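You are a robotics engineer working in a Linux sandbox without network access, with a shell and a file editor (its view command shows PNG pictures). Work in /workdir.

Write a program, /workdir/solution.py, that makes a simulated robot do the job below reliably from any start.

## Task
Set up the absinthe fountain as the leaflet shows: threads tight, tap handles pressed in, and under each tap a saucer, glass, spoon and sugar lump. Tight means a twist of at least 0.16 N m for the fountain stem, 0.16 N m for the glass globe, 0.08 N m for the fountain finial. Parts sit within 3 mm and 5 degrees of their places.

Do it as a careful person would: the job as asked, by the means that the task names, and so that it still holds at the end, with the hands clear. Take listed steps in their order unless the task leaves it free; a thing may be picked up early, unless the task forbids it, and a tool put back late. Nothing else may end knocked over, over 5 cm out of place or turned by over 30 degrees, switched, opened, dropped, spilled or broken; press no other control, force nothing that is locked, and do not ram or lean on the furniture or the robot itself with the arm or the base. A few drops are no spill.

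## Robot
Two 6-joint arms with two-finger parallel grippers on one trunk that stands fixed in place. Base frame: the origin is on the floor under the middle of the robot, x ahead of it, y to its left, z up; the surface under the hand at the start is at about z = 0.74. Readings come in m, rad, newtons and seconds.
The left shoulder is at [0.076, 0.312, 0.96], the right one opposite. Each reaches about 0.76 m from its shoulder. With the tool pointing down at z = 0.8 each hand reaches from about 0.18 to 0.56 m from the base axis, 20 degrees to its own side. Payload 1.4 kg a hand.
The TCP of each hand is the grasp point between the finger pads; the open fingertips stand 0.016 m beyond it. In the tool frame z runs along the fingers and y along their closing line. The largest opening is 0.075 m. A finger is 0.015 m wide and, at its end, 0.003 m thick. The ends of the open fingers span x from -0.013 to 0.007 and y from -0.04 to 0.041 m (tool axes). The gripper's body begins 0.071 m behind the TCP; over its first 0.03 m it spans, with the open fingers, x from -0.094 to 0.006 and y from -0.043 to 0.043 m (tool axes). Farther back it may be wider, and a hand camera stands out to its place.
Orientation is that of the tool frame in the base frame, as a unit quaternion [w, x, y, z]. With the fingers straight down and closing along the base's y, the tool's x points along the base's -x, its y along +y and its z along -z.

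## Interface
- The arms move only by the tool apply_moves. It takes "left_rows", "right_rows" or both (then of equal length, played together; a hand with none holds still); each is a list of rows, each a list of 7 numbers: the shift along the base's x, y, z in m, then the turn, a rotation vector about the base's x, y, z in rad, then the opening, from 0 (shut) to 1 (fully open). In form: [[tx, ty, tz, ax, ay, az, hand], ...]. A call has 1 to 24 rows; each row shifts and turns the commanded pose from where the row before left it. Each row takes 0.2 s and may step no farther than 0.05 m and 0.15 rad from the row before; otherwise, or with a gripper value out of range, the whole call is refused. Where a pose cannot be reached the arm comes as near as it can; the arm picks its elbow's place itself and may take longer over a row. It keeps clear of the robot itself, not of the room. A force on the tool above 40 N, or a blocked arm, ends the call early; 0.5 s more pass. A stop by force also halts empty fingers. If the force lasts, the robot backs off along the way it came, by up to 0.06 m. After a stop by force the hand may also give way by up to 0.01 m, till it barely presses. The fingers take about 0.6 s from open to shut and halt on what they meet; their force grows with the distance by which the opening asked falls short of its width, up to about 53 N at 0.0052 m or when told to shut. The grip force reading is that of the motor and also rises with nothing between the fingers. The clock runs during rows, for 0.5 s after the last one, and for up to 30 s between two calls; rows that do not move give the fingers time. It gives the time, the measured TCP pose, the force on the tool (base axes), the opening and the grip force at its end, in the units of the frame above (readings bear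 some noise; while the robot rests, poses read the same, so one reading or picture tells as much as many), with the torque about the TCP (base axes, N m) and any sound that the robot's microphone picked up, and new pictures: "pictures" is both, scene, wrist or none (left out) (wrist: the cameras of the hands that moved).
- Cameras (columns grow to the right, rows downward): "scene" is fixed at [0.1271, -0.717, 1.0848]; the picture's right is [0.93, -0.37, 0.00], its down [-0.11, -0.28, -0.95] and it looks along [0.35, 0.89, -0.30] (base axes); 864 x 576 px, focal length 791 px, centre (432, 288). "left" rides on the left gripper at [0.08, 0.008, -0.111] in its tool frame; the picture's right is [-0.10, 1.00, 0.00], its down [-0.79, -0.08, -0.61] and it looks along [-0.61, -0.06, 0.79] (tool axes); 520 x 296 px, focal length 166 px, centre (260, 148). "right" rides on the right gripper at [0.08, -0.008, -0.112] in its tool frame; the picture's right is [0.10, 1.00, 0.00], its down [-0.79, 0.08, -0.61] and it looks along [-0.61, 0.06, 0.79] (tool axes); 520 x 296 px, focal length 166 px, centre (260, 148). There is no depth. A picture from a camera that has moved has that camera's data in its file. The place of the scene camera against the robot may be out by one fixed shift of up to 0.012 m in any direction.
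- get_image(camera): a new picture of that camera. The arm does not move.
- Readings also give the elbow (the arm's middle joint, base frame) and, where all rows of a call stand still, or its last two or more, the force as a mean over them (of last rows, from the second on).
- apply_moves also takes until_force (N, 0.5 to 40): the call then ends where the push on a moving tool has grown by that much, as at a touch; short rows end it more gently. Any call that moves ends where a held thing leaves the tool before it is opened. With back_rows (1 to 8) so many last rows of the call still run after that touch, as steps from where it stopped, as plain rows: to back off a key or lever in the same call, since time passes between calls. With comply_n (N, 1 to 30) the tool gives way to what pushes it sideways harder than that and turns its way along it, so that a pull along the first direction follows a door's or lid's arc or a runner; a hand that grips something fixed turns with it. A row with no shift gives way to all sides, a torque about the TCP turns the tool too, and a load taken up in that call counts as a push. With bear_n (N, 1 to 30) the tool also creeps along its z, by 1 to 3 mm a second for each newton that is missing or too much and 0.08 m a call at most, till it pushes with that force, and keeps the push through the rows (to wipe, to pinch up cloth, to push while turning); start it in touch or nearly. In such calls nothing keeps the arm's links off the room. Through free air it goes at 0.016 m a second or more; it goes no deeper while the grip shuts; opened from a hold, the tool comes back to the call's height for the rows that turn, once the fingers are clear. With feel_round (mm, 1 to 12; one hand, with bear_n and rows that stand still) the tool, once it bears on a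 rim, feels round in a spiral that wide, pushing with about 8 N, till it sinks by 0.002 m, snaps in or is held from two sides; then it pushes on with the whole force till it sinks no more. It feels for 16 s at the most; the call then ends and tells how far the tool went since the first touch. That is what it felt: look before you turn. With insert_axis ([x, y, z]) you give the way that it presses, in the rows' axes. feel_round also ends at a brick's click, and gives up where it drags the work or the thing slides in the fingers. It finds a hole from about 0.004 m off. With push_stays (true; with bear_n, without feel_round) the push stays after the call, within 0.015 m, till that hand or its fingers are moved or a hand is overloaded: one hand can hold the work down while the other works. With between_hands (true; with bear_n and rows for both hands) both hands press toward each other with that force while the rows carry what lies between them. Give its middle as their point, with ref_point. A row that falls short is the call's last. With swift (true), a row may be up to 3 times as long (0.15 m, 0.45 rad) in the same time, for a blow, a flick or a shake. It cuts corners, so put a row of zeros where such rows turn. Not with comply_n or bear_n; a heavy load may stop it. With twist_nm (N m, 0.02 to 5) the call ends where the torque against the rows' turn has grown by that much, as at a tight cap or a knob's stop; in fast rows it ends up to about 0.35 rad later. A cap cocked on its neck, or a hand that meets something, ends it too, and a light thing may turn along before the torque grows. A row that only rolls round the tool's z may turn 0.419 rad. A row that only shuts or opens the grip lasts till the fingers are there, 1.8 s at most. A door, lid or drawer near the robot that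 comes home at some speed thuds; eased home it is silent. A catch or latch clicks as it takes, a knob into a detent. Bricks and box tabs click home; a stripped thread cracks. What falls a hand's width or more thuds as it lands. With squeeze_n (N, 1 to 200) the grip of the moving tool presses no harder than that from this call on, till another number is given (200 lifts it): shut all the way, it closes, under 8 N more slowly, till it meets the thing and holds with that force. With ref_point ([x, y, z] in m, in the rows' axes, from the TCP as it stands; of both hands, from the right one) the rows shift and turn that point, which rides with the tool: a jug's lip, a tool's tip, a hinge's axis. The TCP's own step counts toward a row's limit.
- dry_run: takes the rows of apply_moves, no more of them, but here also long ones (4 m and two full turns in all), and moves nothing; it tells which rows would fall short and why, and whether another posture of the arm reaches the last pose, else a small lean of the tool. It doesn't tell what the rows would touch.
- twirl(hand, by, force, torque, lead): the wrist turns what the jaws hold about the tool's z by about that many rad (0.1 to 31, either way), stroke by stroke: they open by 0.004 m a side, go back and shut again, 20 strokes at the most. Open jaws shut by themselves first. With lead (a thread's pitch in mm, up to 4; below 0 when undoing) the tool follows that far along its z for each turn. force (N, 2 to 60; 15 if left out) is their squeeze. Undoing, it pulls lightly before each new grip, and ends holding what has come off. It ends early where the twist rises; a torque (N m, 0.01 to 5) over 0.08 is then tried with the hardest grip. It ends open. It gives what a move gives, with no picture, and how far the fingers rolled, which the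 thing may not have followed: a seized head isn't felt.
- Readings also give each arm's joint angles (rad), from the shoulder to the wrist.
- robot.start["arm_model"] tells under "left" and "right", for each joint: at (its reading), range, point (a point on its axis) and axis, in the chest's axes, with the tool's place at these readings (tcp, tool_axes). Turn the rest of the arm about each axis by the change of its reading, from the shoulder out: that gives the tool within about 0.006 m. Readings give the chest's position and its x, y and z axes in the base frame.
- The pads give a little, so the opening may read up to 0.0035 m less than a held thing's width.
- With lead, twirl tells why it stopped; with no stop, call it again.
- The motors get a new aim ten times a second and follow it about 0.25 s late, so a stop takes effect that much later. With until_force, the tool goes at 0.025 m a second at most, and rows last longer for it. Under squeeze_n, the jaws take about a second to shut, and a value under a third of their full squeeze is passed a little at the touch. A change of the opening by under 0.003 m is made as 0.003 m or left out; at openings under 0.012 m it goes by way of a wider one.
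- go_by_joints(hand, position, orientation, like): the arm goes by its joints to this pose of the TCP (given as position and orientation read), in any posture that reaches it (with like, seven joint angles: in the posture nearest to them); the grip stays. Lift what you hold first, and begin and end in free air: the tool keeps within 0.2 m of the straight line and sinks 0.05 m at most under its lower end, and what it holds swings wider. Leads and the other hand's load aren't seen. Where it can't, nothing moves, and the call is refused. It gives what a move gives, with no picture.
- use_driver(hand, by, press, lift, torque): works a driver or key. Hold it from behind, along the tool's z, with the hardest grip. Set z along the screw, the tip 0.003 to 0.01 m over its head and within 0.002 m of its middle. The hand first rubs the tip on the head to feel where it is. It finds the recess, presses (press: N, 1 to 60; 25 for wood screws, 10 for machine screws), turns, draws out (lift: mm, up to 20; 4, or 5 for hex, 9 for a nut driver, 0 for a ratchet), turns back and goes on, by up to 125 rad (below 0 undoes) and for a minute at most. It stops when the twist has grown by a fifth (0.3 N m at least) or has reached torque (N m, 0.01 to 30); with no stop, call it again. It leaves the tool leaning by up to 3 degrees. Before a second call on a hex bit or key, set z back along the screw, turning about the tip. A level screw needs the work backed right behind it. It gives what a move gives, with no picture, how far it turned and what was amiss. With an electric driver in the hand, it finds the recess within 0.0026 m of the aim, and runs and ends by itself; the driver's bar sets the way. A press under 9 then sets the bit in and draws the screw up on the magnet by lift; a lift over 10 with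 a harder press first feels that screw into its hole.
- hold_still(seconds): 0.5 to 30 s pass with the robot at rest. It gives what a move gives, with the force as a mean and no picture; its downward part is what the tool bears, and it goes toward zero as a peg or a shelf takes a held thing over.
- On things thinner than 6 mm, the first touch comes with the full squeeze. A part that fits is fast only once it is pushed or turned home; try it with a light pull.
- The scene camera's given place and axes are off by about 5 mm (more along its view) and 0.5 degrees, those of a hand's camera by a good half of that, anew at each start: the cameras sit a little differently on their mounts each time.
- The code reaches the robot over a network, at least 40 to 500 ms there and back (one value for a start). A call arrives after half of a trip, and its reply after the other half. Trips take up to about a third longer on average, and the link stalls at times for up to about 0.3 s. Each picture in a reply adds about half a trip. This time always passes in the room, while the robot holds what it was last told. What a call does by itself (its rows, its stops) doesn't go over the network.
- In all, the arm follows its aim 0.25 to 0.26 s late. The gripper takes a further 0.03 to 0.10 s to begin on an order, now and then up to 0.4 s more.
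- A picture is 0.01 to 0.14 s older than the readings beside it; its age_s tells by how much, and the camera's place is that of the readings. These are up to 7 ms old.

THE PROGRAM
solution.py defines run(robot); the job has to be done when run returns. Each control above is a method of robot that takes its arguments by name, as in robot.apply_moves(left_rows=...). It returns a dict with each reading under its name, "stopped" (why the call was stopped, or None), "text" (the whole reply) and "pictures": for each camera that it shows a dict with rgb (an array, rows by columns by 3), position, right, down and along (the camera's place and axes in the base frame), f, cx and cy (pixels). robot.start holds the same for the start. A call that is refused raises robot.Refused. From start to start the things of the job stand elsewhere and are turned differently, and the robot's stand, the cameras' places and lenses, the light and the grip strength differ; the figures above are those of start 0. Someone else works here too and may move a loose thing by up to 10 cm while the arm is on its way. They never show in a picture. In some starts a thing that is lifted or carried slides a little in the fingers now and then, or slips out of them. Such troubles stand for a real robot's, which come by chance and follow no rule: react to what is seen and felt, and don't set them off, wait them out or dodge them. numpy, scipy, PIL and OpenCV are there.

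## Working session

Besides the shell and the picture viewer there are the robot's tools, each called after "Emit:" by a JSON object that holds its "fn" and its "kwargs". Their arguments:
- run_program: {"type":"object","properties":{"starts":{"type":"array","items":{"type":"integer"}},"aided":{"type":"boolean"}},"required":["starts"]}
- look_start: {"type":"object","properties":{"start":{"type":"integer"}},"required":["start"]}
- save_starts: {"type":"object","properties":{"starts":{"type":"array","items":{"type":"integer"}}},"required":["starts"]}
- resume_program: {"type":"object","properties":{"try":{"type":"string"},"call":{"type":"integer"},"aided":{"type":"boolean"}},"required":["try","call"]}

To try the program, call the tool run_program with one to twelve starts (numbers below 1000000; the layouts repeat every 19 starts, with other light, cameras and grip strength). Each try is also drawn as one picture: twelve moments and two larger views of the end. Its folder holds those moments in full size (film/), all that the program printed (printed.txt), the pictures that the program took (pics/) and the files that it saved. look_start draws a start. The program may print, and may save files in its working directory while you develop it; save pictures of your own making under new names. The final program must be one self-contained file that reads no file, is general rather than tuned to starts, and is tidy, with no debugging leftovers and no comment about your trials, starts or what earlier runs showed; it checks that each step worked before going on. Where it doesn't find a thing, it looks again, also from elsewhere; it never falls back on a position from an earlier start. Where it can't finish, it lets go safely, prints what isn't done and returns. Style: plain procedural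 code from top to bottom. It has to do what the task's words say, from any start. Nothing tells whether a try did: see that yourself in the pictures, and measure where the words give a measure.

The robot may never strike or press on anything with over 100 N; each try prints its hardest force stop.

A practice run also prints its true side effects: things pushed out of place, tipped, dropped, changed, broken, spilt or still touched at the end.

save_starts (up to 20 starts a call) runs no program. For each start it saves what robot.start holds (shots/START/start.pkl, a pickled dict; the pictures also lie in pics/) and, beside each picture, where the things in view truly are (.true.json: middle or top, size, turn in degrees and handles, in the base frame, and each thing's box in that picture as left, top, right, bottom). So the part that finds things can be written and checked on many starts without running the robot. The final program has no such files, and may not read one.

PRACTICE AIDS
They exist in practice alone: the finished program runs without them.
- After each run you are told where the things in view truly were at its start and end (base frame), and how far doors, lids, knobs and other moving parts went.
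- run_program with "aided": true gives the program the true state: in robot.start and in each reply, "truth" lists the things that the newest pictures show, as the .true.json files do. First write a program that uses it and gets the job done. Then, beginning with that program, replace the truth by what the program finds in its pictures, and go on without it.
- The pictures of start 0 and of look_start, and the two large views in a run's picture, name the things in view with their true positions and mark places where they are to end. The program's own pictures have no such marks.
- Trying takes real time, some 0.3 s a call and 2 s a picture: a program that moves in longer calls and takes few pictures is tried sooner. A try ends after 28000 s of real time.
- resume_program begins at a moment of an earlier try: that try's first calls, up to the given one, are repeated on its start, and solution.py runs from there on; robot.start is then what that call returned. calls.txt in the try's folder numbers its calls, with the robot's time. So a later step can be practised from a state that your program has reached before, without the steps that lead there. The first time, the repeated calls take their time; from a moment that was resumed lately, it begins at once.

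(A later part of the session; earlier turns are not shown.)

```bash
cd /workdir; cat src/grip.py src/survey.py src/seats.py
```

```text
def across(low, high, width, cost=0.0):
    """A hold across a round part's axis, between two heights."""
    return (0, 0, low), (0, 0, high), EY, width, cost


HOLDS = {
    "stem": [across(34, 46, 18.2, 0.3), across(80, 100, 30.4), across(105, 150, 22, 0.5), across(155, 183, 17), across(204, 206, 28.8)],
    "bar": [((0, 0, 10), (0, 0, 12), (np.sin(a), np.cos(a), 0), 35.6, 0.0) for a in rad([-35, -20, 0, 20, 35])]
           + [((28, 0, 9.2), (45, 0, 9.2), (0, np.cos(a), np.sin(a)), 9.8, 1.5) for a in rad([-30, 0, 30])],
    "washer": [across(1.5, 1.5, 31.8)],
    "globe": [across(1, 4, 50), across(133, 138, 65.6)],
    "handle": [((0, y, 20), (0, y, 28), EX, 21.6, 0.0) for y in (-2, 2)] + [((0, 0, 26), (0, 0, 29), EY, 5.4, 0.0), across(3, 7, 9, 2.0)],
    "guard": [across(106, 110, 13.4), across(106, 110, 13.4), across(60, 90, 5.8, 0.3)],
    "lid": [across(33, 34, 4.4)],
    "crowned lid": [across(44, 47, 21.6)],
    "finial": [across(16, 19, 21.6)],
    "saucer": [((0, 46, 14.5), (0, 48, 15.9), (0, -0.575, 0.818), 3.0, 0.0)],
    "glass": [across(84, 105, 62), across(84, 105, 62), across(116, 121, 67, 2.0)],
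    "spoon": [((-62, 0, 1), (-50, 0, 1), EY, 10.2, 0.0), ((-22, 0, 1), (-14, 0, 1), EY, 42, 0.5)],
    "sugar": [((0, 0, 9), (0, 0, 12), EY, 15.6, 0.0)],
}
SPARES = {"saucer": (3.3, 4), "guard": (4, 6), "lid": (4, 6), "sugar": (4, 6)}
PAD = np.array([(x, 0, z) for z in (16, 13, 10, 7, 4, 0, -4, -9, -15, -22, -29) for x in np.linspace(6, -9 - 0.7 * (16 - z), 7)]) / 1000
CORNER_BALLS = [0, 4, 47, 53, 54, 58, 101, 107, -1]


def grips_of(thing, count=3600):
    """Many ways to hold a kind of thing: tool poses in its frame, with widths, openings and costs."""
    kind = thing.kind
    if (thing.name, kind) not in S.grips:
        choice = rng.integers(len(HOLDS[kind]), size=count)
        low, high, closing, width, cost = (np.array(column, float)[choice] for column in zip(*HOLDS[kind]))
        contact, closing = (low + rng.uniform(size=(count, 1)) * (high - low)) / 1000, unit(closing) * rng.choice([-1, 1], (count, 1))
        R = tool_frame(np.cross(closing, rng.normal(size=(count, 3))), closing)
        depth = rng.choice([0.0145, 0.013, 0.012, 0.01, 0.008, 0.005, 0.001, -0.003], count)
        aside = np.where(rng.uniform(size=count) < 0.35, rng.uniform(0.0, 0.003, count), 0.25 * depth - 0.005)
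        frames = pose(R, contact - R[..., 0] * aside[:, None] - R[..., 2] * depth[:, None])
        width, spare = width / 1000, rng.choice(SPARES.get(kind, (3.5, 5, 7, 7, 11)), count) / 1000

        def room(points):
            return pieces_distance(thing.shape.pieces, carry(frames, points).reshape(-1, 3)).reshape(count, -1)

        bite = room(np.concatenate([PAD + np.outer(side * width / 2, EY)[:, None] for side in (-1, 1)], 1)).min(1)
        width, opening = width - 2 * bite, np.minimum(width - 2 * bite + 2 * spare, MAX_GAP)
        free = (room(hand_balls("left", opening)) - HAND_RADII).min(1)
        kept = (np.abs(bite) < (0.003 if kind in ("stem", "glass") else 0.0012)) & (free > (0.001 if kind in SPARES else 0.003))
        cost = cost + 4 * ramp(depth, 0.007, 0.016) ** 3 + 0.3 * ramp(depth, 0.002, -0.004) + 0.8 * ramp(free, 0.009, 0.003) + (0.5 + 300 * aside) * (aside > 0)
        S.grips[thing.name, kind] = Bag(frames=frames[kept], contact=contact[kept], width=width[kept], opening=opening[kept], cost=cost[kept])
    return S.grips[thing.name, kind]


def grip_number(grips, k):
    return Bag(frame=grips.frames[k], contact=grips.contact[k], width=grips.width[k], opening=grips.opening[k], number=k, faults=0)


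def like_places(form, place, count=24):
    """The places at which a thing looks the same as at this one."""
    count = form.folds or count
    return place @ pose(axis_turn(2, np.arange(count) * 2 * np.pi / count))


def site(form, place, entry=None, skip=(), turn=0.0, slack=((0, 0),), push=0.0, count=24):
    """Where a thing is or is to go.

    It comes straight down from the height of the entry, may touch the things in skip and has then to be turned clockwise or pushed.
    Slack lists the tilts and heights at which it may be let go.
    """
    choices = [(shifted(like, lift * up()) @ turn_about(form.centre, tilt * EX), lift, 6 * abs(tilt) + 100 * lift)
               for (tilt, lift), like in product(slack, like_places(form, place, count))]
    places, lifts, costs = map(np.array, zip(*choices))
    checks = [pose(p=np.outer((entry or 0.02) - lifts, up()))]
    checks += [np.broadcast_to(turn_about(place[:3, 3], -turn * up()), places.shape)] * (turn > 0)
    return Bag(origin=place[:3, 3], places=places, costs=costs, checks=checks, entry=entry, skip=skip, turn=turn, push=push)


def strain(form, places, contact, closing):
    """The cost of the turning load that a thing's weight puts on a grip."""
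    moment = 9.81 * form.mass * np.cross(form.weight_at - contact, places[..., 2, :3])
    twisting = np.abs((moment * closing).sum(-1))
    return 5 * twisting + 25 * np.maximum(twisting - 0.12, 0) + 2 * norm(moment, axis=-1)


def posture_cost(q, reach):
    return 1.5 * ramp(reach, 0.25, 0) ** 2 + 0.15 * (q[..., 4] - np.pi / 2) ** 2 + 0.08 * q[..., 5] ** 2


def over_table(hand, T, openings):
    return (carry(inv(S.table) @ T, hand_balls(hand, openings)[:, CORNER_BALLS])[..., 2] - HAND_RADII[CORNER_BALLS]).min(1)


def hold_table(hand, thing, where, grips, allowed=None, most=1200):
    """The cost of holding a thing at each of a site's places with each of the grips."""
    allowed = np.arange(len(grips.cost)) if allowed is None else allowed
    costs = np.full((len(where.places), len(grips.cost)), np.inf)
    T = where.places[:, None] @ grips.frames[allowed]
    q, reach = solve(hand, T)
    p, g = np.nonzero(reach > 0)
    T, q, reach, g = T[p, g], q[p, g], reach[p, g], allowed[g]
    for check in where.checks:
        reach = np.minimum(reach, solve(hand, check[p] @ T)[1])
    cost = where.costs[p] + grips.cost[g] / 2 + strain(thing.shape, where.places[p], grips.contact[g], grips.frames[g, :3, 1])
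    for failed in S.failures:
        cost = cost + 2 * ramp(norm((T - failed)[:, :3] * (1, 1, 1, 5), axis=(1, 2)), 0.7, 0.2)
    if where.push:
        torque = where.push * jacobian(hand, q, where.origin)[:, 5]
        reach, cost = np.minimum(reach, within_limits(told_joints(hand, q, torque))), cost + 0.6 * norm(torque[:, 3:], axis=1)
    kept = np.nonzero((over_table(hand, T, grips.opening[g]) > 0) & (reach > 0))[0]
    kept = kept[np.argsort((cost + posture_cost(q, reach))[kept] + rng.exponential(1.0, len(kept)))[:3 * most]]
    for some in np.split(kept, range(most // 2, len(kept), most // 2)):
        if len(some) and np.isfinite(costs).sum() < most / 4:
            spare = np.minimum(reach[some], laden_room(hand, q[some], thing.shape, where.places[p[some]]))
            room = clearance(hand, q[some], grips.opening[g[some]], (thing.name,), load=None, partner=False)
            if thing.shape.size < 0.06:
                room = np.minimum(room, clearance(hand, q[some], grips.width[g[some]], (thing.name,), load=None, partner=False))
            total = cost[some] + posture_cost(q[some], spare) + 2 * ramp(room, 0.008, 0) ** 3
            costs[p[some], g[some]] = np.where((room > 0) & (spare > 0), total, np.inf)
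    return costs


def hold_costs(hand, thing, where, allowed=None, most=1200):
    """For each grip of a thing, the least cost of holding it so at a site, and at which of the site's places."""
    costs = hold_table(hand, thing, where, grips_of(thing), allowed, most)
    return costs.min(0), where.places[costs.argmin(0)]


def passage(hand, thing, place, grip, where):
    """How the empty hand gets to a thing at a place, and how the thing gets away from there; or None."""
    T, kept = place @ grip.frame, (thing.pose, thing.in_hand, S.held[hand])
    thing.pose, S.held[hand] = place, None
    empty = way_out(hand, T, grip.opening)
    thing.in_hand, S.held[hand] = inv(grip.frame), thing
    loaded = None
    if empty and where.entry is None:
        loaded = way_out(hand, T, grip.width, True, where.skip)
    elif empty:
        rise = where.entry - (place[:3, 3] - where.origin) @ up()
        shifts = np.outer(np.linspace(0, rise, int(rise / 0.008) + 2)[1:], up())
        turned = [turn_about(place[:3, 3], -share * where.turn * up()) @ shifted(T, shifts[0]) for share in (0.3, 0.6, 1)]
        q, reach = solve(hand, np.concatenate([shifted(T, shifts), turned]))
        room = min(clearance(hand, q, grip.width, load=None, partner=False).min(),
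                   clearance(hand, q, grip.width, where.skip, partner=False).min())
        loaded = Bag(shifts=shifts, cost=posture_cost(q, reach).max() / 2 + 2 * ramp(room, 0.005, 0) ** 2) if reach.min() > 0 and room > 0.0005 else None
    thing.pose, thing.in_hand, S.held[hand] = kept
    return Bag(place=place, in_hand=inv(grip.frame), origin=where.origin, empty=empty.shifts, loaded=loaded.shifts, cost=empty.cost + loaded.cost) if loaded else None


def best_move(hand, thing, here, source, there, target, tries=14):
    """The best grip that works at two sites, given the hold costs of both."""
    grips, total, best = grips_of(thing), source[0] + target[0], None
    for _ in range(tries):
        k = total.argmin()
        if total[k] >= (best.cost - 1.2 if best else np.inf):
            break
        grip = grip_number(grips, k)
        start = passage(hand, thing, source[1][k], grip, here)
        end = start and passage(hand, thing, target[1][k], grip, there)
        if end and (not best or total[k] + start.cost + end.cost < best.cost):
            best = Bag(hand=hand, grip=grip, start=start, end=end, site=there, onward=[], cost=total[k] + start.cost + end.cost)
        total = total + 0.5 * (norm(source[1][:, :3] @ grips.frames - source[1][k, :3] @ grip.frame, axis=(1, 2)) < 0.25)
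        total[k] = np.inf
    return best


def free_spots(thing, lean=0.0, count=5000):
    """Places on the table, or in a recess of the plinth, where a thing could be put down, if need be leaning by an angle."""
    form, plinth = thing.shape, S.things["plinth"]
    rests = [pose(axis_turn(1, tilt)) @ rest for rest in form.rests[:2 if thing.hand or thing.pose[2, 2] < 0.9 else form.usual] for tilt in (-lean, lean)]
    rests = np.array([pose(p=-carry(rest, form.links[:, 0])[:, 2].min() * EZ) @ rest for rest in rests])
    x, y = (rng.uniform(-1, 1, (count, 2)) * TABLE_HALF).T
    places = on_table(x, y, rng.uniform(-np.pi, np.pi, count), rests[rng.integers(len(rests), size=count)])
    points = carry(places, form.skin[::len(form.skin) // 50 + 1])
    local = carry(inv(S.table), points)
    inside = ((np.abs(local[..., :2]) < TABLE_HALF - 0.025).all(-1) | (local[..., 2] > 0.012)).all(1) & (local[..., 0].max(1) < TABLE_HALF[0] - 0.04)
    places = places[inside][room_for(points[inside], 0.0, (thing.name, "room")) > 0.015]
    recesses = [plinth.pose @ at(x, 0, 15) for x in (-118, 118) if thing.kind in ("globe", "stem", "glass", "guard", "crowned lid")]
    return np.array([r for r in recesses if room_for(carry(r, form.skin), 0.0, (thing.name, "room", "plinth")) > 0.015] + list(places[:1000]))


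def spot_site(thing, spot):
    return site(thing.shape, spot, 0.03, ("room", "plinth"), slack=[(0, 0), (0, 0.003), (0, 0.007)][:3 if thing.hand else 1])


def likely_grips(costs, count=60):
    return np.argsort(costs + rng.exponential(0.5, len(costs)))[:min(count, np.isfinite(costs).sum())]


def promise(thing, spots, holds, draws=50):
    """A quick guess at the cost of holding a thing at each of many spots with a grip that also works at another site."""
    grips, result = grips_of(thing), np.full(len(spots), np.inf)
    spins = like_places(thing.shape, np.eye(4))
    for hand, (costs, _) in holds.items():
        if np.isfinite(costs).any():
            g = rng.choice(likely_grips(costs), (len(spots), draws))
            T = spots[:, None] @ spins[rng.integers(len(spins), size=g.shape)] @ grips.frames[g]
            q, reach = solve(hand, T)
            s, d = np.nonzero(reach > 0.05)
            cost = costs[g[s, d]] + posture_cost(q[s, d], reach[s, d]) + grips.cost[g[s, d]] / 2
            np.minimum.at(result, s, np.where(over_table(hand, T[s, d], grips.opening[g[s, d]]) > 0, cost, np.inf))
    return result


def link(thing, there, holds):
    """The hand that holds a thing best both at a site and at the one of the hold costs, with that cost and its hold costs there."""
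    held = {hand: hold_costs(hand, thing, there, likely_grips(costs), 40) for hand, (costs, _) in holds.items()}
    hand = min(held, key=lambda hand: (held[hand][0] + holds[hand][0]).min())
    return Bag(hand=hand, held=held[hand], cost=(held[hand][0] + holds[hand][0]).min())


def plan_move(thing, goal, depth=1):
    """The next move that brings a thing to its goal: straight there, or to a free spot from which it gets on better."""
    engaged = norm(thing.pose[:3, 3] - goal.origin) < 0.015
    here = site(thing.shape, thing.pose, goal.entry if engaged else None, goal.skip if engaged else (), count=36)
    targets = {hand: hold_costs(hand, thing, goal) for hand in HANDS}
    moves = [best_move(hand, thing, here, hold_costs(hand, thing, here, np.nonzero(np.isfinite(target[0]))[0]), goal, target)
             for hand, target in targets.items()]
    for meant in thing.onward[-1:]:
        source, target = (hold_costs(meant.hand, thing, where, np.array([meant.grip.number])) for where in (here, goal))
        moves.append(best_move(meant.hand, thing, here, source, goal, target))
    best = min(filter(None, moves), key=lambda move: move.cost, default=None)
    limit = best.cost if best else np.inf
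    if limit < 7 + 3 * len(thing.onward):
        return best
    sources, spots = {hand: hold_costs(hand, thing, here) for hand in HANDS}, free_spots(thing)
    for hand, source in sources.items():
        move = best_move(hand, thing, here, source, goal, hold_costs(hand, thing, goal, np.nonzero(np.isfinite(source[0]))[0]), 8)
        if move and move.cost < limit:
            best, limit = move, move.cost
    ahead, stops = promise(thing, spots, targets), []
    guesses = promise(thing, spots, sources) + ahead
    for k in np.argsort(guesses + rng.exponential(0.7, len(spots)))[:min(np.isfinite(guesses).sum(), 60)]:
        there = spot_site(thing, spots[k])
        first = link(thing, there, sources)
        last = link(thing, there, targets) if first.cost < np.inf else first
        stops += [(first.cost + last.cost, there, first, last)] * bool(last.cost < np.inf)
        if len(stops) == 16:
            break
    for cost, there, first, last in sorted(stops, key=lambda stop: stop[0]):
        move = max(first.cost, last.cost) + 2.5 < limit and best_move(first.hand, thing, here, sources[first.hand], there, first.held, 6)
        onward = move and best_move(last.hand, thing, there, last.held, goal, targets[last.hand], 6)
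        total = np.hypot(move.cost, onward.cost) + 2 if onward else np.inf
        if total < limit:
            best, limit, move.onward = move, total, [onward]
    if best is None and depth and any(np.isfinite(costs).any() for costs, _ in sources.values()):
        for k in np.argsort(ahead + 2 * (spots[:, 2, 2] < 0.9) + 4 * norm(spots[:, :3, 3] - thing.pose[:3, 3], axis=1) + rng.exponential(0.5, len(spots)))[:4]:
            best = best or plan_move(thing, spot_site(thing, spots[k]), 0)
    return best


def landing(thing, where):
    """How a held thing gets to a site with the grip as it is, or None."""
    grip = thing.grip
    grip.frame = inv(thing.in_hand)
    single = Bag(frames=grip.frame[None], contact=grip.contact[None], width=np.array([grip.width]), opening=np.array([grip.opening]), cost=np.zeros(1))
    costs, best = hold_table(thing.hand, thing, where, single)[:, 0], None
    for k in np.argsort(costs)[:8]:
        way = costs[k] < (best.cost - 0.3 if best else np.inf) and passage(thing.hand, thing, where.places[k], grip, where)
        if way and (not best or way.cost + costs[k] < best.cost):
            best, way.cost = way, way.cost + costs[k]
    return best


def turning_grip(thing, push):
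    """The hand, the grip and the start of the best long clockwise stroke round a standing thing."""
    grips, step, best = grips_of(thing), rad(10), None
    some = np.nonzero((grips.width > 0.02) & (grips.opening > grips.width + 0.007))[0]
    some = some[np.argsort(grips.cost[some] + rng.exponential(0.5, len(some)))[:90]]
    places = thing.pose @ pose(axis_turn(2, -step * np.arange(36)))
    for hand in HANDS:
        q, reach = solve(hand, places[:, None] @ grips.frames[some])
        torque = push * jacobian(hand, q, thing.pose[:3, 3])[..., 5, :]
        good = (np.minimum(reach, 0.05 + within_limits(told_joints(hand, q, torque))) > 0.08) & (np.abs(q - np.roll(q, 1, 0)).max(-1) < 0.45)
        if good.any():
            openings = np.broadcast_to(grips.opening[some], good.shape)[good]
            good[good] = clearance(hand, q[good], openings, (thing.name,), partner=False) > 0.003
        runs = np.cumprod([np.roll(good, -k, 0) for k in range(18)], 0)
        effort = (runs * [np.roll(posture_cost(q, reach) + 0.6 * norm(torque[..., 3:], axis=-1), -k, 0) for k in range(18)]).max(0)
        costs = 60 / (runs.sum(0) + 0.1) + grips.cost[some] + effort
        for start, k in zip(*np.unravel_index(np.argsort(costs, None)[:12], costs.shape)):
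            grip, count = grip_number(grips, some[k]), runs[:, start, k].sum()
            way = count > 3 and costs[start, k] < (best.cost if best else np.inf) and way_out(hand, places[start] @ grip.frame, grip.opening)
            if way and (not best or costs[start, k] + way.cost < best.cost):
                best = Bag(hand=hand, grip=grip, place=places[start], empty=way.shifts, angles=step * np.arange(count), cost=costs[start, k] + way.cost)
    if best is None:
        raise Trouble(f"no hand can turn the {thing.name}")
    return best
TABLE_Z = 0.74
SURVEY = {
    "left": [(0.32, 0.40, 0.93, 10, 100, 10), (0.34, 0.50, 0.95, -50, 90, -40), (0.42, 0.61, 0.95, -30, 50, -30),
             (0.40, 0.68, 0.94, 30, 70, 20), (0.45, 0.58, 0.94, 40, 60, -20), (0.32, 0.58, 1.15, 10, 50, 60),
             (0.38, 0.56, 0.93, -10, 40, -10), (0.30, 0.49, 0.93, -10, 55, -70), (0.45, 0.30, 0.93, 30, 45, -40),
             (0.45, 0.33, 0.93, -60, 90, 50), (0.45, 0.11, 0.93, -60, 45, 20), (0.35, 0.11, 0.93, 0, 65, -10),
             (0.35, 0.19, 1.15, 0, 50, 50), (0.36, 0.15, 0.93, 40, 35, 70), (0.42, 0.10, 0.93, -60, 90, -50)],
    "right": [(0.34, -0.35, 0.95, 90, 85, 60), (0.40, -0.38, 0.93, 60, 40, 20), (0.45, -0.28, 0.93, 70, 95, -50),
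              (0.41, -0.01, 1.15, 50, 55, -100), (0.39, 0.11, 0.93, 60, 75, -70), (0.43, 0.15, 1.05, 20, 35, -50),
              (0.38, 0.10, 0.93, 60, 40, -100), (0.40, -0.02, 0.93, 40, 70, 20), (0.29, 0.01, 0.95, -40, 90, -30),
              (0.37, 0.11, 0.93, 50, 75, 50), (0.36, -0.03, 0.95, 10, 45, 70), (0.40, -0.20, 0.93, 50, 40, 60),
              (0.46, -0.10, 0.93, 0, 62, 0), (0.46, -0.26, 0.93, 0, 62, 0), (0.33, -0.22, 0.93, 0, 85, 0)]}


def rest_joints(hand):
    return solve(hand, pose(aim(rad(35) * SIDE[hand], rad(75)), (0.27, 0.47 * SIDE[hand], 1.03)))[0]


def park(hand):
    if np.abs(joints(hand) - rest_joints(hand)).max() > 0.1:
        travel(hand, rest_joints(hand))


def begin(robot):
    S.robot, S.now, S.things, S.fields, S.adrift = robot, robot.start, {}, {}, set()
    for hand in HANDS:
        S.offset[hand], S.flex[hand], S.mount[hand] = np.zeros(6), USUAL_FLEX.copy(), nominal_mount(hand)
        S.held[hand], S.sag[hand], S.gap[hand], S.aim[hand] = None, np.zeros(6), gap(hand), fk(hand, read_joints(hand))
    add_thing("table", shape(block((150, -1500, 0), (1500, 1500, 1000 * TABLE_Z), GREY)), np.eye(4))
    add_thing("unknown", shape(block((200, -1500, 700), (1500, 1500, 885), GREY), block((560, -1500, 700), (1500, 1500, 1020), GREY)), np.eye(4))


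def survey():
    """Looks over the table from many sides and calibrates both arms from those pictures."""
    views = []
    park("right")
    for hand in HANDS:
        for k, (x, y, z, *angles) in enumerate(SURVEY[hand]):
            S.gap[hand] = MAX_GAP * (k % 2)
            travel(hand, solve(hand, pose(aim(*rad(angles)), (x, y, z)))[0], 1.05, 0.012)
            send(hand, [aimed(hand)] * 2)
            views.append(snap(hand))
            describe(views[-1])
        park(hand)
    calibrate(views, match_views(views))
    return views
def fitting(mouth, stop=0, slack=((0, 0),), thread=0.0, start=0.0, bear=1.0, push=0.0, feels=True, drop=None, turn=0.06):
    """How a part meets its seat, in mm over it: where it first engages and how far it goes down freely.

    Slack lists tilts (rad) and further heights at which it may be let go. Thread is the twist (N m) that it needs, start the turn (rad)
    after which it stands by itself, and bear the push (N) that keeps the work still while it is turned. Push is the force (N) that presses
    it home, a part that feels has to find a hole or a pin, drop is the height at which a part that nothing guides is centred and let go,
    and turn is how askew (rad) it may sit.
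    """
    return Bag(mouth=mouth / 1000, stop=stop / 1000, slack=[(tilt, lift / 1000) for tilt, lift in slack], thread=thread, start=start,
               bear=bear, push=push, feels=feels, drop=drop and drop / 1000, turn=turn)


FITTINGS = {
    "stem": fitting(13, 5, thread=0.16, start=1.0),
    "bar": fitting(30, turn=0.04),
    "washer": fitting(11.6, slack=((0, 1), (0, 3), (0, 5))),
    "globe": fitting(8.6, 4, thread=0.16, start=1.0),
    "handle": fitting(13.7, 4, push=23, turn=0.052),
    "guard": fitting(119.5, slack=((0, 2), (0, 4), (0, 7), (0, 10)), drop=0.5),
    "finial": fitting(8.6, 4.5, thread=0.08, bear=19),
    "crowned lid": fitting(7.6),
    "saucer": fitting(5, slack=((0, 0), (0, 2)), feels=False),
    "glass": fitting(14, feels=False, drop=2.5),
    "spoon": fitting(0, feels=False, drop=1.2),
    "sugar": fitting(0, slack=((0, 0), (0.2, 1), (-0.2, 1)), feels=False, drop=1.2),
}


def family(thing):
    """A thing and all that it is mounted on."""
    return [thing] + family(thing.parent) if thing else []


def seat_site(thing, parent, seat):
    how = FITTINGS[thing.kind]
    skip = tuple(t.name for t in family(parent) + [t for t in S.things.values() if t.parent is parent and t.kind in ("washer", "guard")])
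    return site(thing.shape, shifted(parent.pose @ seat, how.stop * up()), how.mouth - how.stop + 0.012, skip, how.start, how.slack, how.push)
```

```bash
cd /workdir; cat src/look.py src/job.py
```

```text
LEAST_SUPPORT = {"glass": 0.22, "globe": 0.18, "guard": 0.22, "saucer": 0.22, "spoon": 0.26, "handle": 0.17}
SEAT_SUPPORT = {**LEAST_SUPPORT, "spoon": 0.29, "sugar": 0.3, "washer": 0.33}


def look(hand):
    send(hand, [aimed(hand)])
    return snap(hand)


def viewpoint(hand, point, rise, shun=(), skip=(), near=0.12, facing=(), count=6000):
    """Joint angles at which a hand's camera has a clear, near view of a point, or None.

    It looks down by about the angle of rise and across the shunned directions, and keeps off the other arm at the joint angles it faces.
    """
    bearing = np.arctan2(point[1] - 0.3 * SIDE[hand], point[0] - 0.06)
    R = aim(bearing + rng.uniform(-1.5, 1.5, count), rng.uniform(-0.4, 1.9, count), rng.normal(size=count) * 0.6)
    ray = unit(np.c_[rng.uniform(-0.9, 0.9, count), rng.uniform(-0.6, -0.17, count), np.ones(count)]) * near * 4 ** rng.uniform(size=(count, 1))
    T = pose(R, point - (R @ carry(S.mount[hand], ray)[..., None])[..., 0])
    q, reach = solve(hand, T)
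    eyes = carry(T, S.mount[hand][:3, 3])
    ways = unit(eyes - point)
    cost = np.log(norm(ray, axis=1)) + np.abs(np.arcsin(ways[:, 2]) - rise) + 0.6 * norm(ray[:, :2] / ray[:, 2:] + (0, 0.33), axis=1) + 0.3 * posture_cost(q, reach)
    cost += sum(1.2 * np.maximum(ways @ unit(way), 0) ** 2 for way in shun)
    others = [arm_balls(other(hand), angles, gap(other(hand))) for angles in [joints(other(hand)), *facing]]
    skip = (*skip, *[thing.name for thing in S.held.values() if thing])
    order = np.nonzero(reach > 0.02)[0]
    for some in np.array_split(order[np.argsort(cost[order])], len(order) // 160 + 1):
        if len(some):
            line = point + (eyes[some, None] - point) * np.linspace(0.12, 0.9, 20)[:, None]
            sight = np.minimum(room_for(line, 0.0, skip), room_between(line, 0.0, others[0]))
            cost[some] += ramp(sight, 0.018, 0.004)
            some = some[sight > 0.004]
        if len(some):
            balls = arm_balls(hand, q[some], gap(hand))
            some = some[(clearance(hand, q[some]) > 0.025) & (np.min([room_between(balls, RADII, arm) for arm in others], 0) > 0.04)]
        if len(some):
            return q[some[cost[some].argmin()]]
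    return None


def resting(thing, shift=0.003):
    """The guess that a thing rests where it was last seen."""
    tilt, turn = (0.004, 0.03) if thing.parent or thing.kind == "plinth" else (0.01 if thing.pose[:3, 2] @ up() > 0.99 else 0.03, 0.1)
    return guess(thing.shape, thing.pose, doubt(thing.pose, shift, 0.0012, tilt, turn, up()), [thing.name])


def holding(thing, start=None):
    """The guess that a thing is still in the hand, though it may have turned about the closing line and slid down between the pads."""
    start = thing.in_hand if start is None else start
    A, down = np.kron(np.eye(2), start[:3, :3].T), np.r_[0, 0, 0, up() @ tool(thing.hand)[:3, :3] * (1, 0, 1)]
    A[3:, :3] = np.cross(thing.grip.contact, start[:3, :3]).T
    spread = np.diag(np.square([0.015, 0.03, 0.015, 0.0012, 0.0008, 0.0012])) + 0.002 ** 2 * np.outer(down, down)
    return guess(thing.shape, start, A @ spread @ A.T, [thing.name], thing.hand)


def borne_out(thing, result):
    """Whether the newest pictures that show enough of a fitted thing agree with it."""
    shown = result.counts >= 15
    newest = shown & (result.times > result.times[shown].max(initial=0) - 2)
    return not shown.any() or min(result.support, 1.4 * result.each[newest].max()) > LEAST_SUPPORT.get(thing.kind, 0.22)


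def difference(form, a, b):
    """How far apart (m) and how turned (rad) two places of a shape are, leaving out what its symmetry hides."""
    off = inv(a) @ b
    spin, span = np.arctan2(off[1, 0] - off[0, 1], off[0, 0] + off[1, 1]), 2 * np.pi / max(form.folds, 1)
    tilt = np.arccos(np.clip(off[2, 2], -1, 1))
    return norm(carry(off, form.centre) - form.centre), np.hypot(tilt, ((spin + span / 2) % span - span / 2) * (form.folds > 0))


def shift_thing(thing, place):
    """Sets a thing's place, and takes along what is mounted on it."""
    for child in [t for t in S.things.values() if t.parent is thing]:
        shift_thing(child, place @ inv(thing.pose) @ child.pose)
    thing.pose = place


def check_place(thing, views, shift=0.003):
    """Fits a resting thing anew; a finial on its lid is found by the lid."""
    thing = thing.parent if thing.kind == "finial" and thing.parent else thing
    result = fit([resting(thing, shift)], views, (shift + 0.001, shift, 0.002, 0.001, 0.0005, 0.0003))
    note("place", thing, result, views)  # dev
    if borne_out(thing, result):
        shift_thing(thing, result.place)
    elif not (thing.parent and GLASS in thing.shape.paints):
        lose(family(thing)[-1], "is not where it was")


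def check_neighbours(thing, views):
    """Makes sure that the larger loose parts round a thing are still where they were."""
    for each in list(S.things.values()):
        loose = each.kind in HOLDS and not (each in family(thing) or each.parent or each.hand or each.absent)
        if loose and each.shape.size > 0.03 and (thing.name, each.name) not in S.doubted and norm(horizontal(middle(each) - middle(thing))) < 0.25:
            result = fit([resting(each)], views, (0.004, 0.002, 0.001, 0.0005))
            if result.counts.max() >= 30 and result.each[result.counts >= 30].max() < (0.22 if each.kind == "glass" else 0.17):
                note("neighbour", each, result, views)  # dev
                S.doubted.add((thing.name, each.name))
                lose(each, "has been moved")


def hold_scan(thing, views):
    """Likely ways for a thing to sit in the fingers after it has turned and slid, each with how far-fetched it is."""
    contact, down = carry(thing.in_hand, thing.grip.contact), -unit(up() @ tool(thing.hand)[:3, :3] * (1, 0, 1))
    turns = np.linspace(-1.3, 1.3, 2 * int(np.clip(thing.shape.size / 0.0025, 12, 24)) + 1)
    side = np.linspace(-1, 1, 41) * min(0.04, thing.shape.size)
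    slides = np.stack(np.meshgrid(side, 0, side, indexing="ij"), -1)[:, 0]
    starts = [turn_about(contact, turn * EY) @ thing.in_hand for turn in turns]
    sums = np.array([sum(edge_scores(view, thing.shape, view.tools[thing.hand] @ start, slides @ view.tools[thing.hand][:3, :3].T, 70)
                         for view in views) for start in starts])
    odd = 0.03 * np.abs(turns)[:, None, None] + 0.3 * norm(slides, axis=-1) + 1.5 * norm(slides - np.maximum(slides @ down, 0)[..., None] * down, axis=-1)
    scores = sums[:, 0] / (sums[:, 1] + 3000) - 0.6 * odd
    peaks = np.argwhere(scores == ndimage.maximum_filter(scores, 5))
    return [(shifted(starts[k], slides[i, j]), odd[k, i, j]) for k, i, j in peaks[np.argsort(-scores[tuple(peaks.T)])[:6]]]


def check_hold(thing, views):
    """Finds how a thing sits in the hand."""
    grip, contact = thing.grip, carry(thing.in_hand, thing.grip.contact)
    result = fit([holding(thing)], views, (0.005, 0.003, 0.002, 0.001, 0.0005, 0.0003), 0.002)
    note("hold", thing, result, views)  # dev
    loosened = abs(gap(thing.hand) - grip.width) > 0.0006
    if loosened or result.support < 0.33:
        tries = [(fit([holding(thing, start)], views, (0.003, 0.002, 0.001, 0.0005, 0.0003), 0.002), odd) for start, odd in hold_scan(thing, views)]
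        merit, best = max(((t.support * min(1, t.counts.sum() / 40) - odd, t) for t, odd in tries), key=lambda pair: pair[0])
        if merit > (1.05 if loosened else 1.25) * result.support + 0.01:
            note("hold again", thing, best, views)  # dev
            result = best
    thing.in_hand, grip.contact, grip.width = result.place, carry(inv(result.place), contact), gap(thing.hand)
    grip.opening = min(max(grip.opening, grip.width + 0.007), MAX_GAP)


def glance(point, count, height=None, skip=()):
    """New pictures of a point from several sides; the hands keep clear of whatever may stand round it up to a height."""
    views, ways = [], []
    hands = sorted(HANDS, key=lambda hand: (bool(S.held[hand]), abs(point[1] - 0.3 * SIDE[hand])))
    for rise in np.resize([0.8, 1.2, 0.6] if height else [0.4, 0.8], count):
        add_thing("unknown", KEEP_OFF, pose(S.table[:3, :3], point + (height or 0) * up())).absent = not height
        goals = ((hand, viewpoint(hand, point, rise, ways, ["unknown", *skip], 0.18 if height else 0.14)) for hand in hands)
        hand, goal = next(((hand, goal) for hand, goal in goals if goal is not None), (None, None))
        del S.things["unknown"]
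        path = hand and plan_route(hand, goal, 0.028)
        if path is not None:
            go(hand, path)
            views.append(look(hand))
            ways.append(views[-1].pose[:3, 3] - point)
    return views


def seat_scan(thing, views, reach):
    """The place at which a thing shows best if it has been turned on its seat, and shifted within a reach."""
    side, span = np.arange(-reach, reach + 0.001, 0.002), 2 * np.pi / thing.shape.folds if thing.shape.folds else 0.0
    shifts = np.stack(np.meshgrid(side, side), -1).reshape(-1, 2) @ S.table[:3, :2].T
    places = thing.pose @ pose(axis_turn(2, np.linspace(-span / 2, span / 2, int(span * thing.shape.size / 0.003) + 1)))
    sums = np.array([sum((edge_scores(view, thing.shape, place, shifts, 100) for view in views), np.zeros((2, len(shifts)))) for place in places])
    S.fields.clear()
    turn, shift = np.unravel_index((sums[:, 0] / (sums[:, 1] + 3000)).argmax(), (len(places), len(shifts)))
    return shifted(places[turn], shifts[shift])


def find_bar(bar):
    """Finds how the tap bar is turned on the stem."""
    views = glance(middle(bar), 3, skip=[t.name for t in S.things.values() if family(t)[-1] is family(bar)[-1]])
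    shift_thing(bar, seat_scan(bar, views, 0.0))
    check_place(bar, views, 0.002)


def relocate(thing):
    """Looks for a lost thing round its last place, and then farther and farther off."""
    spot, views, thing.sought = carry(inv(S.table), middle(thing))[:2], [], False
    members = [t.name for t in S.things.values() if family(t)[-1] is thing]
    for hand in HANDS:
        if not S.held[hand]:
            park(hand)
    for reach in (0.12, 0.25, 1.3)[min(thing.misses // 2, 2):]:
        low, high = np.clip([spot - reach, spot + reach], -TABLE_HALF - 0.02, TABLE_HALF + 0.02)
        xs, ys = (np.linspace(a, b, 2 * int(np.ceil((b - a) / 0.26)) + 1)[1::2] for a, b in zip(low, high))
        for y, x in product(ys, xs):
            views += glance(carry(S.table, np.array([x, y, 0.02])), 4 if reach < 0.2 else 2, min(2 * thing.shape.size, 0.15) - 0.02, members)
        for thorough in (False, True):
            result = search(thing.kind, views, low, high, members, thorough)
            S.fields.clear()
            result and note("found %.2f" % result.score, thing, result, best_views(views, carry(result.start, thing.shape.centre), 8))  # dev
            if result and result.score > 1.3 * LEAST_SUPPORT.get(thing.kind, 0.22):
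                shift_thing(thing, min(like_places(thing.shape, result.place), key=lambda place: norm(place - thing.pose)))
                thing.lost, thing.absent, thing.misses = False, False, thing.misses + 1
                if "bar" in members[1:]:
                    find_bar(S.things["bar"])
                return
    thing.lost, thing.absent = False, True
STEPS = [("stem", "plinth", at(z=20)), ("bar", "stem", at(z=210)), ("washer", "bar", at(z=18.4)), ("globe", "bar", at(z=21.4)),
         ("handle 1", "bar", at(86, 0, 8.7)), ("handle 2", "bar", at(-86, 0, 8.7)), ("guard", "globe", at(z=20.5)),
         ("finial", "lid", at(z=28)), ("lid", "globe", at(z=132.4)),
         ("saucer 1", "plinth", at(118, 0, 15)), ("saucer 2", "plinth", at(-118, 0, 15)),
         ("glass 1", "saucer 1", at(z=4.5)), ("glass 2", "saucer 2", at(z=4.5)),
         ("spoon 1", "glass 1", at(z=126, turn=(0, 0, 90))), ("spoon 2", "glass 2", at(z=126, turn=(0, 0, 90))),
         ("sugar 1", "spoon 1", at(z=2)), ("sugar 2", "spoon 2", at(z=2))]
STOCK = ["plinth", "leaflet", "saucer 1", "saucer 2", "holder", "bar", "bar stand", "rack", "washer", "washer stand", "lid", "stem", "dish",
         "finial", "handle 1", "handle 2", "spoon 1", "spoon 2", "globe", "glass 1", "glass 2", "guard", "sugar 1", "sugar 2"]


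def take_stock(views):
    """Finds the table and everything on it; what the pictures do not show counts as lost."""
    S.table, S.things = pose(p=TABLE_Z * EZ), {}
    find_table(views)
    for name in STOCK:
        kind, low, high = name.rstrip(" 12"), -TABLE_HALF - 0.02, TABLE_HALF + 0.02
        if kind == "sugar" and not S.things["dish"].lost:
            low, high = carry(inv(S.table), middle(S.things["dish"]))[:2] + np.array([[-0.03], [0.03]])
        result = search(kind, views, low, high)
        thing = add_thing(name, SHAPES[kind], result.place if result else S.table)
        thing.lost = thing.absent = not result or result.score < 0.15
        thing.misses = 4 * thing.lost
        log("  stock", name, "%.2f" % (result.score if result else 0), carry(inv(S.table), middle(thing)) * 1000)  # dev
        if kind in ("plinth", "dish"):
            level_table(views)
    S.fields.clear()
    add_thing("room", SURROUNDINGS, S.table)
    plinth = S.things["plinth"]
    plinth.pose = min(like_places(plinth.shape, plinth.pose), key=lambda place: place[1, 0])


def aside(thing, goal=None, away=None, lean=0.0):
    """Free spots for a thing, the likeliest first: on its way to a goal, or away from a point that is to be cleared."""
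    spots = free_spots(thing, lean)
    cost = 4 * norm(spots[:, :3, 3] - middle(thing), axis=1) + 2 * (spots[:, 2, 2] < 0.9) + rng.exponential(0.3, len(spots))
    cost += 10 * (norm(spots[:, :2, 3] - S.things["plinth"].pose[:2, 3], axis=1) < 0.25)
    if goal:
        cost += np.minimum(promise(thing, spots, {hand: hold_costs(hand, thing, goal) for hand in HANDS}), 8)
    if away is not None:
        cost += 10 * (norm(spots[:, :2, 3] - away[:2], axis=1) < 0.22)
    if thing.hand:
        T = spots[:, None] @ like_places(thing.shape, np.eye(4)) @ inv(thing.in_hand)
        low = over_table(thing.hand, T.reshape(-1, 4, 4), np.full(T[..., 0, 0].size, thing.grip.opening)).reshape(T.shape[:2]) < 0
        cost += 20 * ((solve(thing.hand, T)[1] < 0.05) | low).all(1)
    else:
        here = site(thing.shape, thing.pose, count=36)
        cost += np.minimum(promise(thing, spots, {hand: hold_costs(hand, thing, here) for hand in HANDS}), 30)
    homes = [thing.home] * (thing.kind in ("spoon", "washer", "bar") and thing.home is not None and norm(thing.home[:3, 3] - thing.pose[:3, 3]) > 0.1)
    return [spot_site(thing, spot) for spot in [*homes, *spots[np.argsort(cost)[:25]]]]


def spot_for(thing, goal=None):
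    """A spot at which a held thing can be put down with the grip as it is, and the way there."""
    for lean in (0.0, 0.3, 0.6, 0.9):
        for spot in aside(thing, goal, lean=lean):
            way = approach(thing, spot)
            if way:
                log("===== aside", thing.name, way.place[:3, 3] * 1000, lean)  # dev
                return spot, way
    raise Trouble(f"there is no spot to put the {thing.name} down")


def blocker_of(thing):
    """The loose part without which the hands get at a thing best, or None."""
    here, gains = site(thing.shape, thing.pose, count=36), {}
    near = [t for t in S.things.values() if t.kind in HOLDS and t is not thing and not t.parent and norm(middle(t) - middle(thing)) < 0.22]
    for each in near:
        each.absent = True
        gains[each.name] = sum(np.exp(-hold_costs(hand, thing, here)[0] / 3).sum() for hand in HANDS) * (1 + middle(each)[2] - middle(thing)[2])
        each.absent = False
    return max(near, key=lambda each: gains[each.name], default=None)


def fetch(thing, goal):
    """Picks a thing up, or first what lies on it or in the way; gives the spot that this is to be carried to, if not to the goal."""
    burden = max((t for t in S.things.values() if thing in family(t)[1:]), key=lambda t: len(family(t)), default=None)
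    move = None
    for _ in range(0 if burden else 3):
        move = plan_move(thing, goal) or move
        if move and (move.site is goal or move.onward):
            break
        del S.grips[thing.name, thing.kind], thing.onward[:]
    if move is None:
        blocker = burden or blocker_of(thing)
        moves = (plan_move(blocker, spot, 0) for spot in aside(blocker, away=middle(thing))[:3]) if blocker else ()
        thing, move = blocker, next(filter(None, moves), None)
    if move is None:
        raise Trouble("no grip is within reach")
    log("=====", thing.name, told(move), "final" if move.site is goal else "stop")  # dev
    pick(thing, move)
    thing.onward = thing.onward + move.onward
    return None if move.site is goal else move.site


def check_seat(thing, views, leeway):
    """Makes sure by sight that a thing sits at its place, on its own seat and in the whole."""
    parent, how = thing.parent, FITTINGS[thing.kind]
    aside_by, above, turned = inspect(thing, views)
    thing.off = (parent.off + aside_by) * bool(how.drop or not how.feels)
    faults = [norm(aside_by) / (0.002 if how.drop else 0.0025), norm(thing.off) / 0.0026, abs(above) / 0.003, turned / how.turn]
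    if not how.thread and max(faults) > leeway or how.push and not thing.fast:
        thing.parent, thing.done, thing.faults = None, False, thing.faults + 1
        thing.lead = thing.lead - (aside_by + parent.off / 2) / 2 * bool(how.drop and norm(aside_by) < 0.005)
        raise Trouble(f"the {thing.name} sits off its place")
    shift_thing(thing, shifted(parent.pose @ thing.seat, aside_by))
    thing.done = True


def recover(thing, parent, seat):
    """Looks for whatever has been lost; a thing that was lost near its seat is first looked for on it."""
    near = norm(horizontal(thing.pose[:3, 3] - (parent.pose @ seat)[:3, 3])) < 0.04
    if thing.lost and near and not (thing.sought or thing.parent or family(parent)[-1].lost):
        thing.parent, thing.seat, thing.pose = parent, seat, parent.pose @ seat
        thing.sought, thing.lost, thing.absent = True, False, False
        inspect(thing, [])
        thing.sought, thing.faults = False, thing.faults + 3
    for each in list(S.things.values()):
        needed = each is thing or each in family(parent)
        if each.lost or each.absent and needed:
            relocate(each)
        if each.absent and needed:
            raise Impasse(f"the {each.name} cannot be found")


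def advance(thing, parent, seat, plan):
    """Takes the next step that brings a thing onto its seat."""
    held, how, hands = S.held["left"] or S.held["right"], FITTINGS[thing.kind], []
    for hand in HANDS if plan.upset else ():
        get_clear(hand)
    plan.upset = False
    recover(thing, parent, seat)
    if thing.parent is None:
        goal = seat_site(thing, parent, inv(parent.pose) @ shifted(parent.pose @ seat, thing.lead - parent.off / 2))
        if held is None:
            plan.stop = fetch(thing, goal)
            return
        way = approach(held, plan.stop or goal) if (plan.stop or held is thing) and held.grip.faults < 3 else None
        if way is None:
            (plan.stop, way), held.grip.faults = spot_for(held, goal if held is thing else None), 0
        try:
            if plan.stop:
                put_down(held, way)
                return
            hands = mount(thing, parent, way)
        except Trouble:
            held.grip.faults += 1
            S.failures += [way.place @ inv(held.in_hand)] * (held.grip.faults > 1)
            lift_off(held, way)
            raise
        thing.parent, thing.seat = parent, seat
        if not how.thread:
            rest = min(like_places(thing.shape, parent.pose @ seat), key=lambda place: norm(place - thing.pose))
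            thing.pose = shifted(rest, horizontal(thing.pose[:3, 3] - rest[:3, 3]))
    if how.thread and not thing.fast:
        checkpoint(thing.name + "_started")  # dev
        hands = tighten(thing)
    if thing.kind == "finial":
        thing.done, parent.kind, parent.shape = True, "crowned lid", SHAPES["crowned lid"]
        del S.things[thing.name]
    else:
        check_seat(thing, [look(hand) for hand in hands], 1 + 0.07 * thing.faults)


def install(name, parent_name, seat):
    thing, parent, plan = S.things[name], S.things[parent_name], Bag(stop=None, upset=False, troubles=0)
    for _ in range(40):
        try:
            advance(thing, parent, seat, plan)
        except MISHAPS as trouble:
            log("TROUBLE", trouble if isinstance(trouble, Trouble) else traceback.format_exc())  # dev
            plan.upset, plan.troubles = True, plan.troubles + 1
            if plan.troubles > 10:
                raise
        if thing.done:
            checkpoint(name.replace(" ", ""))  # dev
            return
    raise Trouble(f"the {name} could not be brought to its place")


def undone():
    return [step for step in STEPS if step[0] in S.things and not S.things[step[0]].done]


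def review():
    """Looks the place settings over once more; a part that has been shifted counts as not done."""
    for number in "12":
        setting = [S.things[f"{kind} {number}"] for kind in ("saucer", "glass", "spoon", "sugar")]
        views = glance(middle(setting[1]) + 0.03 * up(), 4, skip=[t.name for t in setting])
        for thing in setting:
            try:
                check_seat(thing, views, 1.65 + 0.07 * thing.faults)
            except Trouble as trouble:
                log("REVIEW", trouble)  # dev
                thing.done = False
                break


def leave():
    """Puts down what the hands still hold, and takes them clear of the work."""
    for hand in HANDS:
        try:
            if S.held[hand]:
                put_down(S.held[hand], spot_for(S.held[hand])[1])
        except MISHAPS:
            let_down(hand)
    for hand in HANDS:
        try:
            get_clear(hand)
            park(hand)
        except MISHAPS as trouble:
            print(f"The {hand} hand is not at rest: {trouble}.")


def run(robot):
    begin(robot)
    try:
        take_stock(survey())
        for _ in range(3):
            while undone():
                install(*undone()[0])
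            review()
            if not undone():
                break
    except (Impasse, *MISHAPS) as trouble:
        print(f"Stopped: {trouble}.")
    leave()
    missing = [step[0] for step in (undone() if "plinth" in S.things else STEPS)]
    print("Not done: " + ", ".join(missing) + "." if missing else "The fountain is set up.")
```

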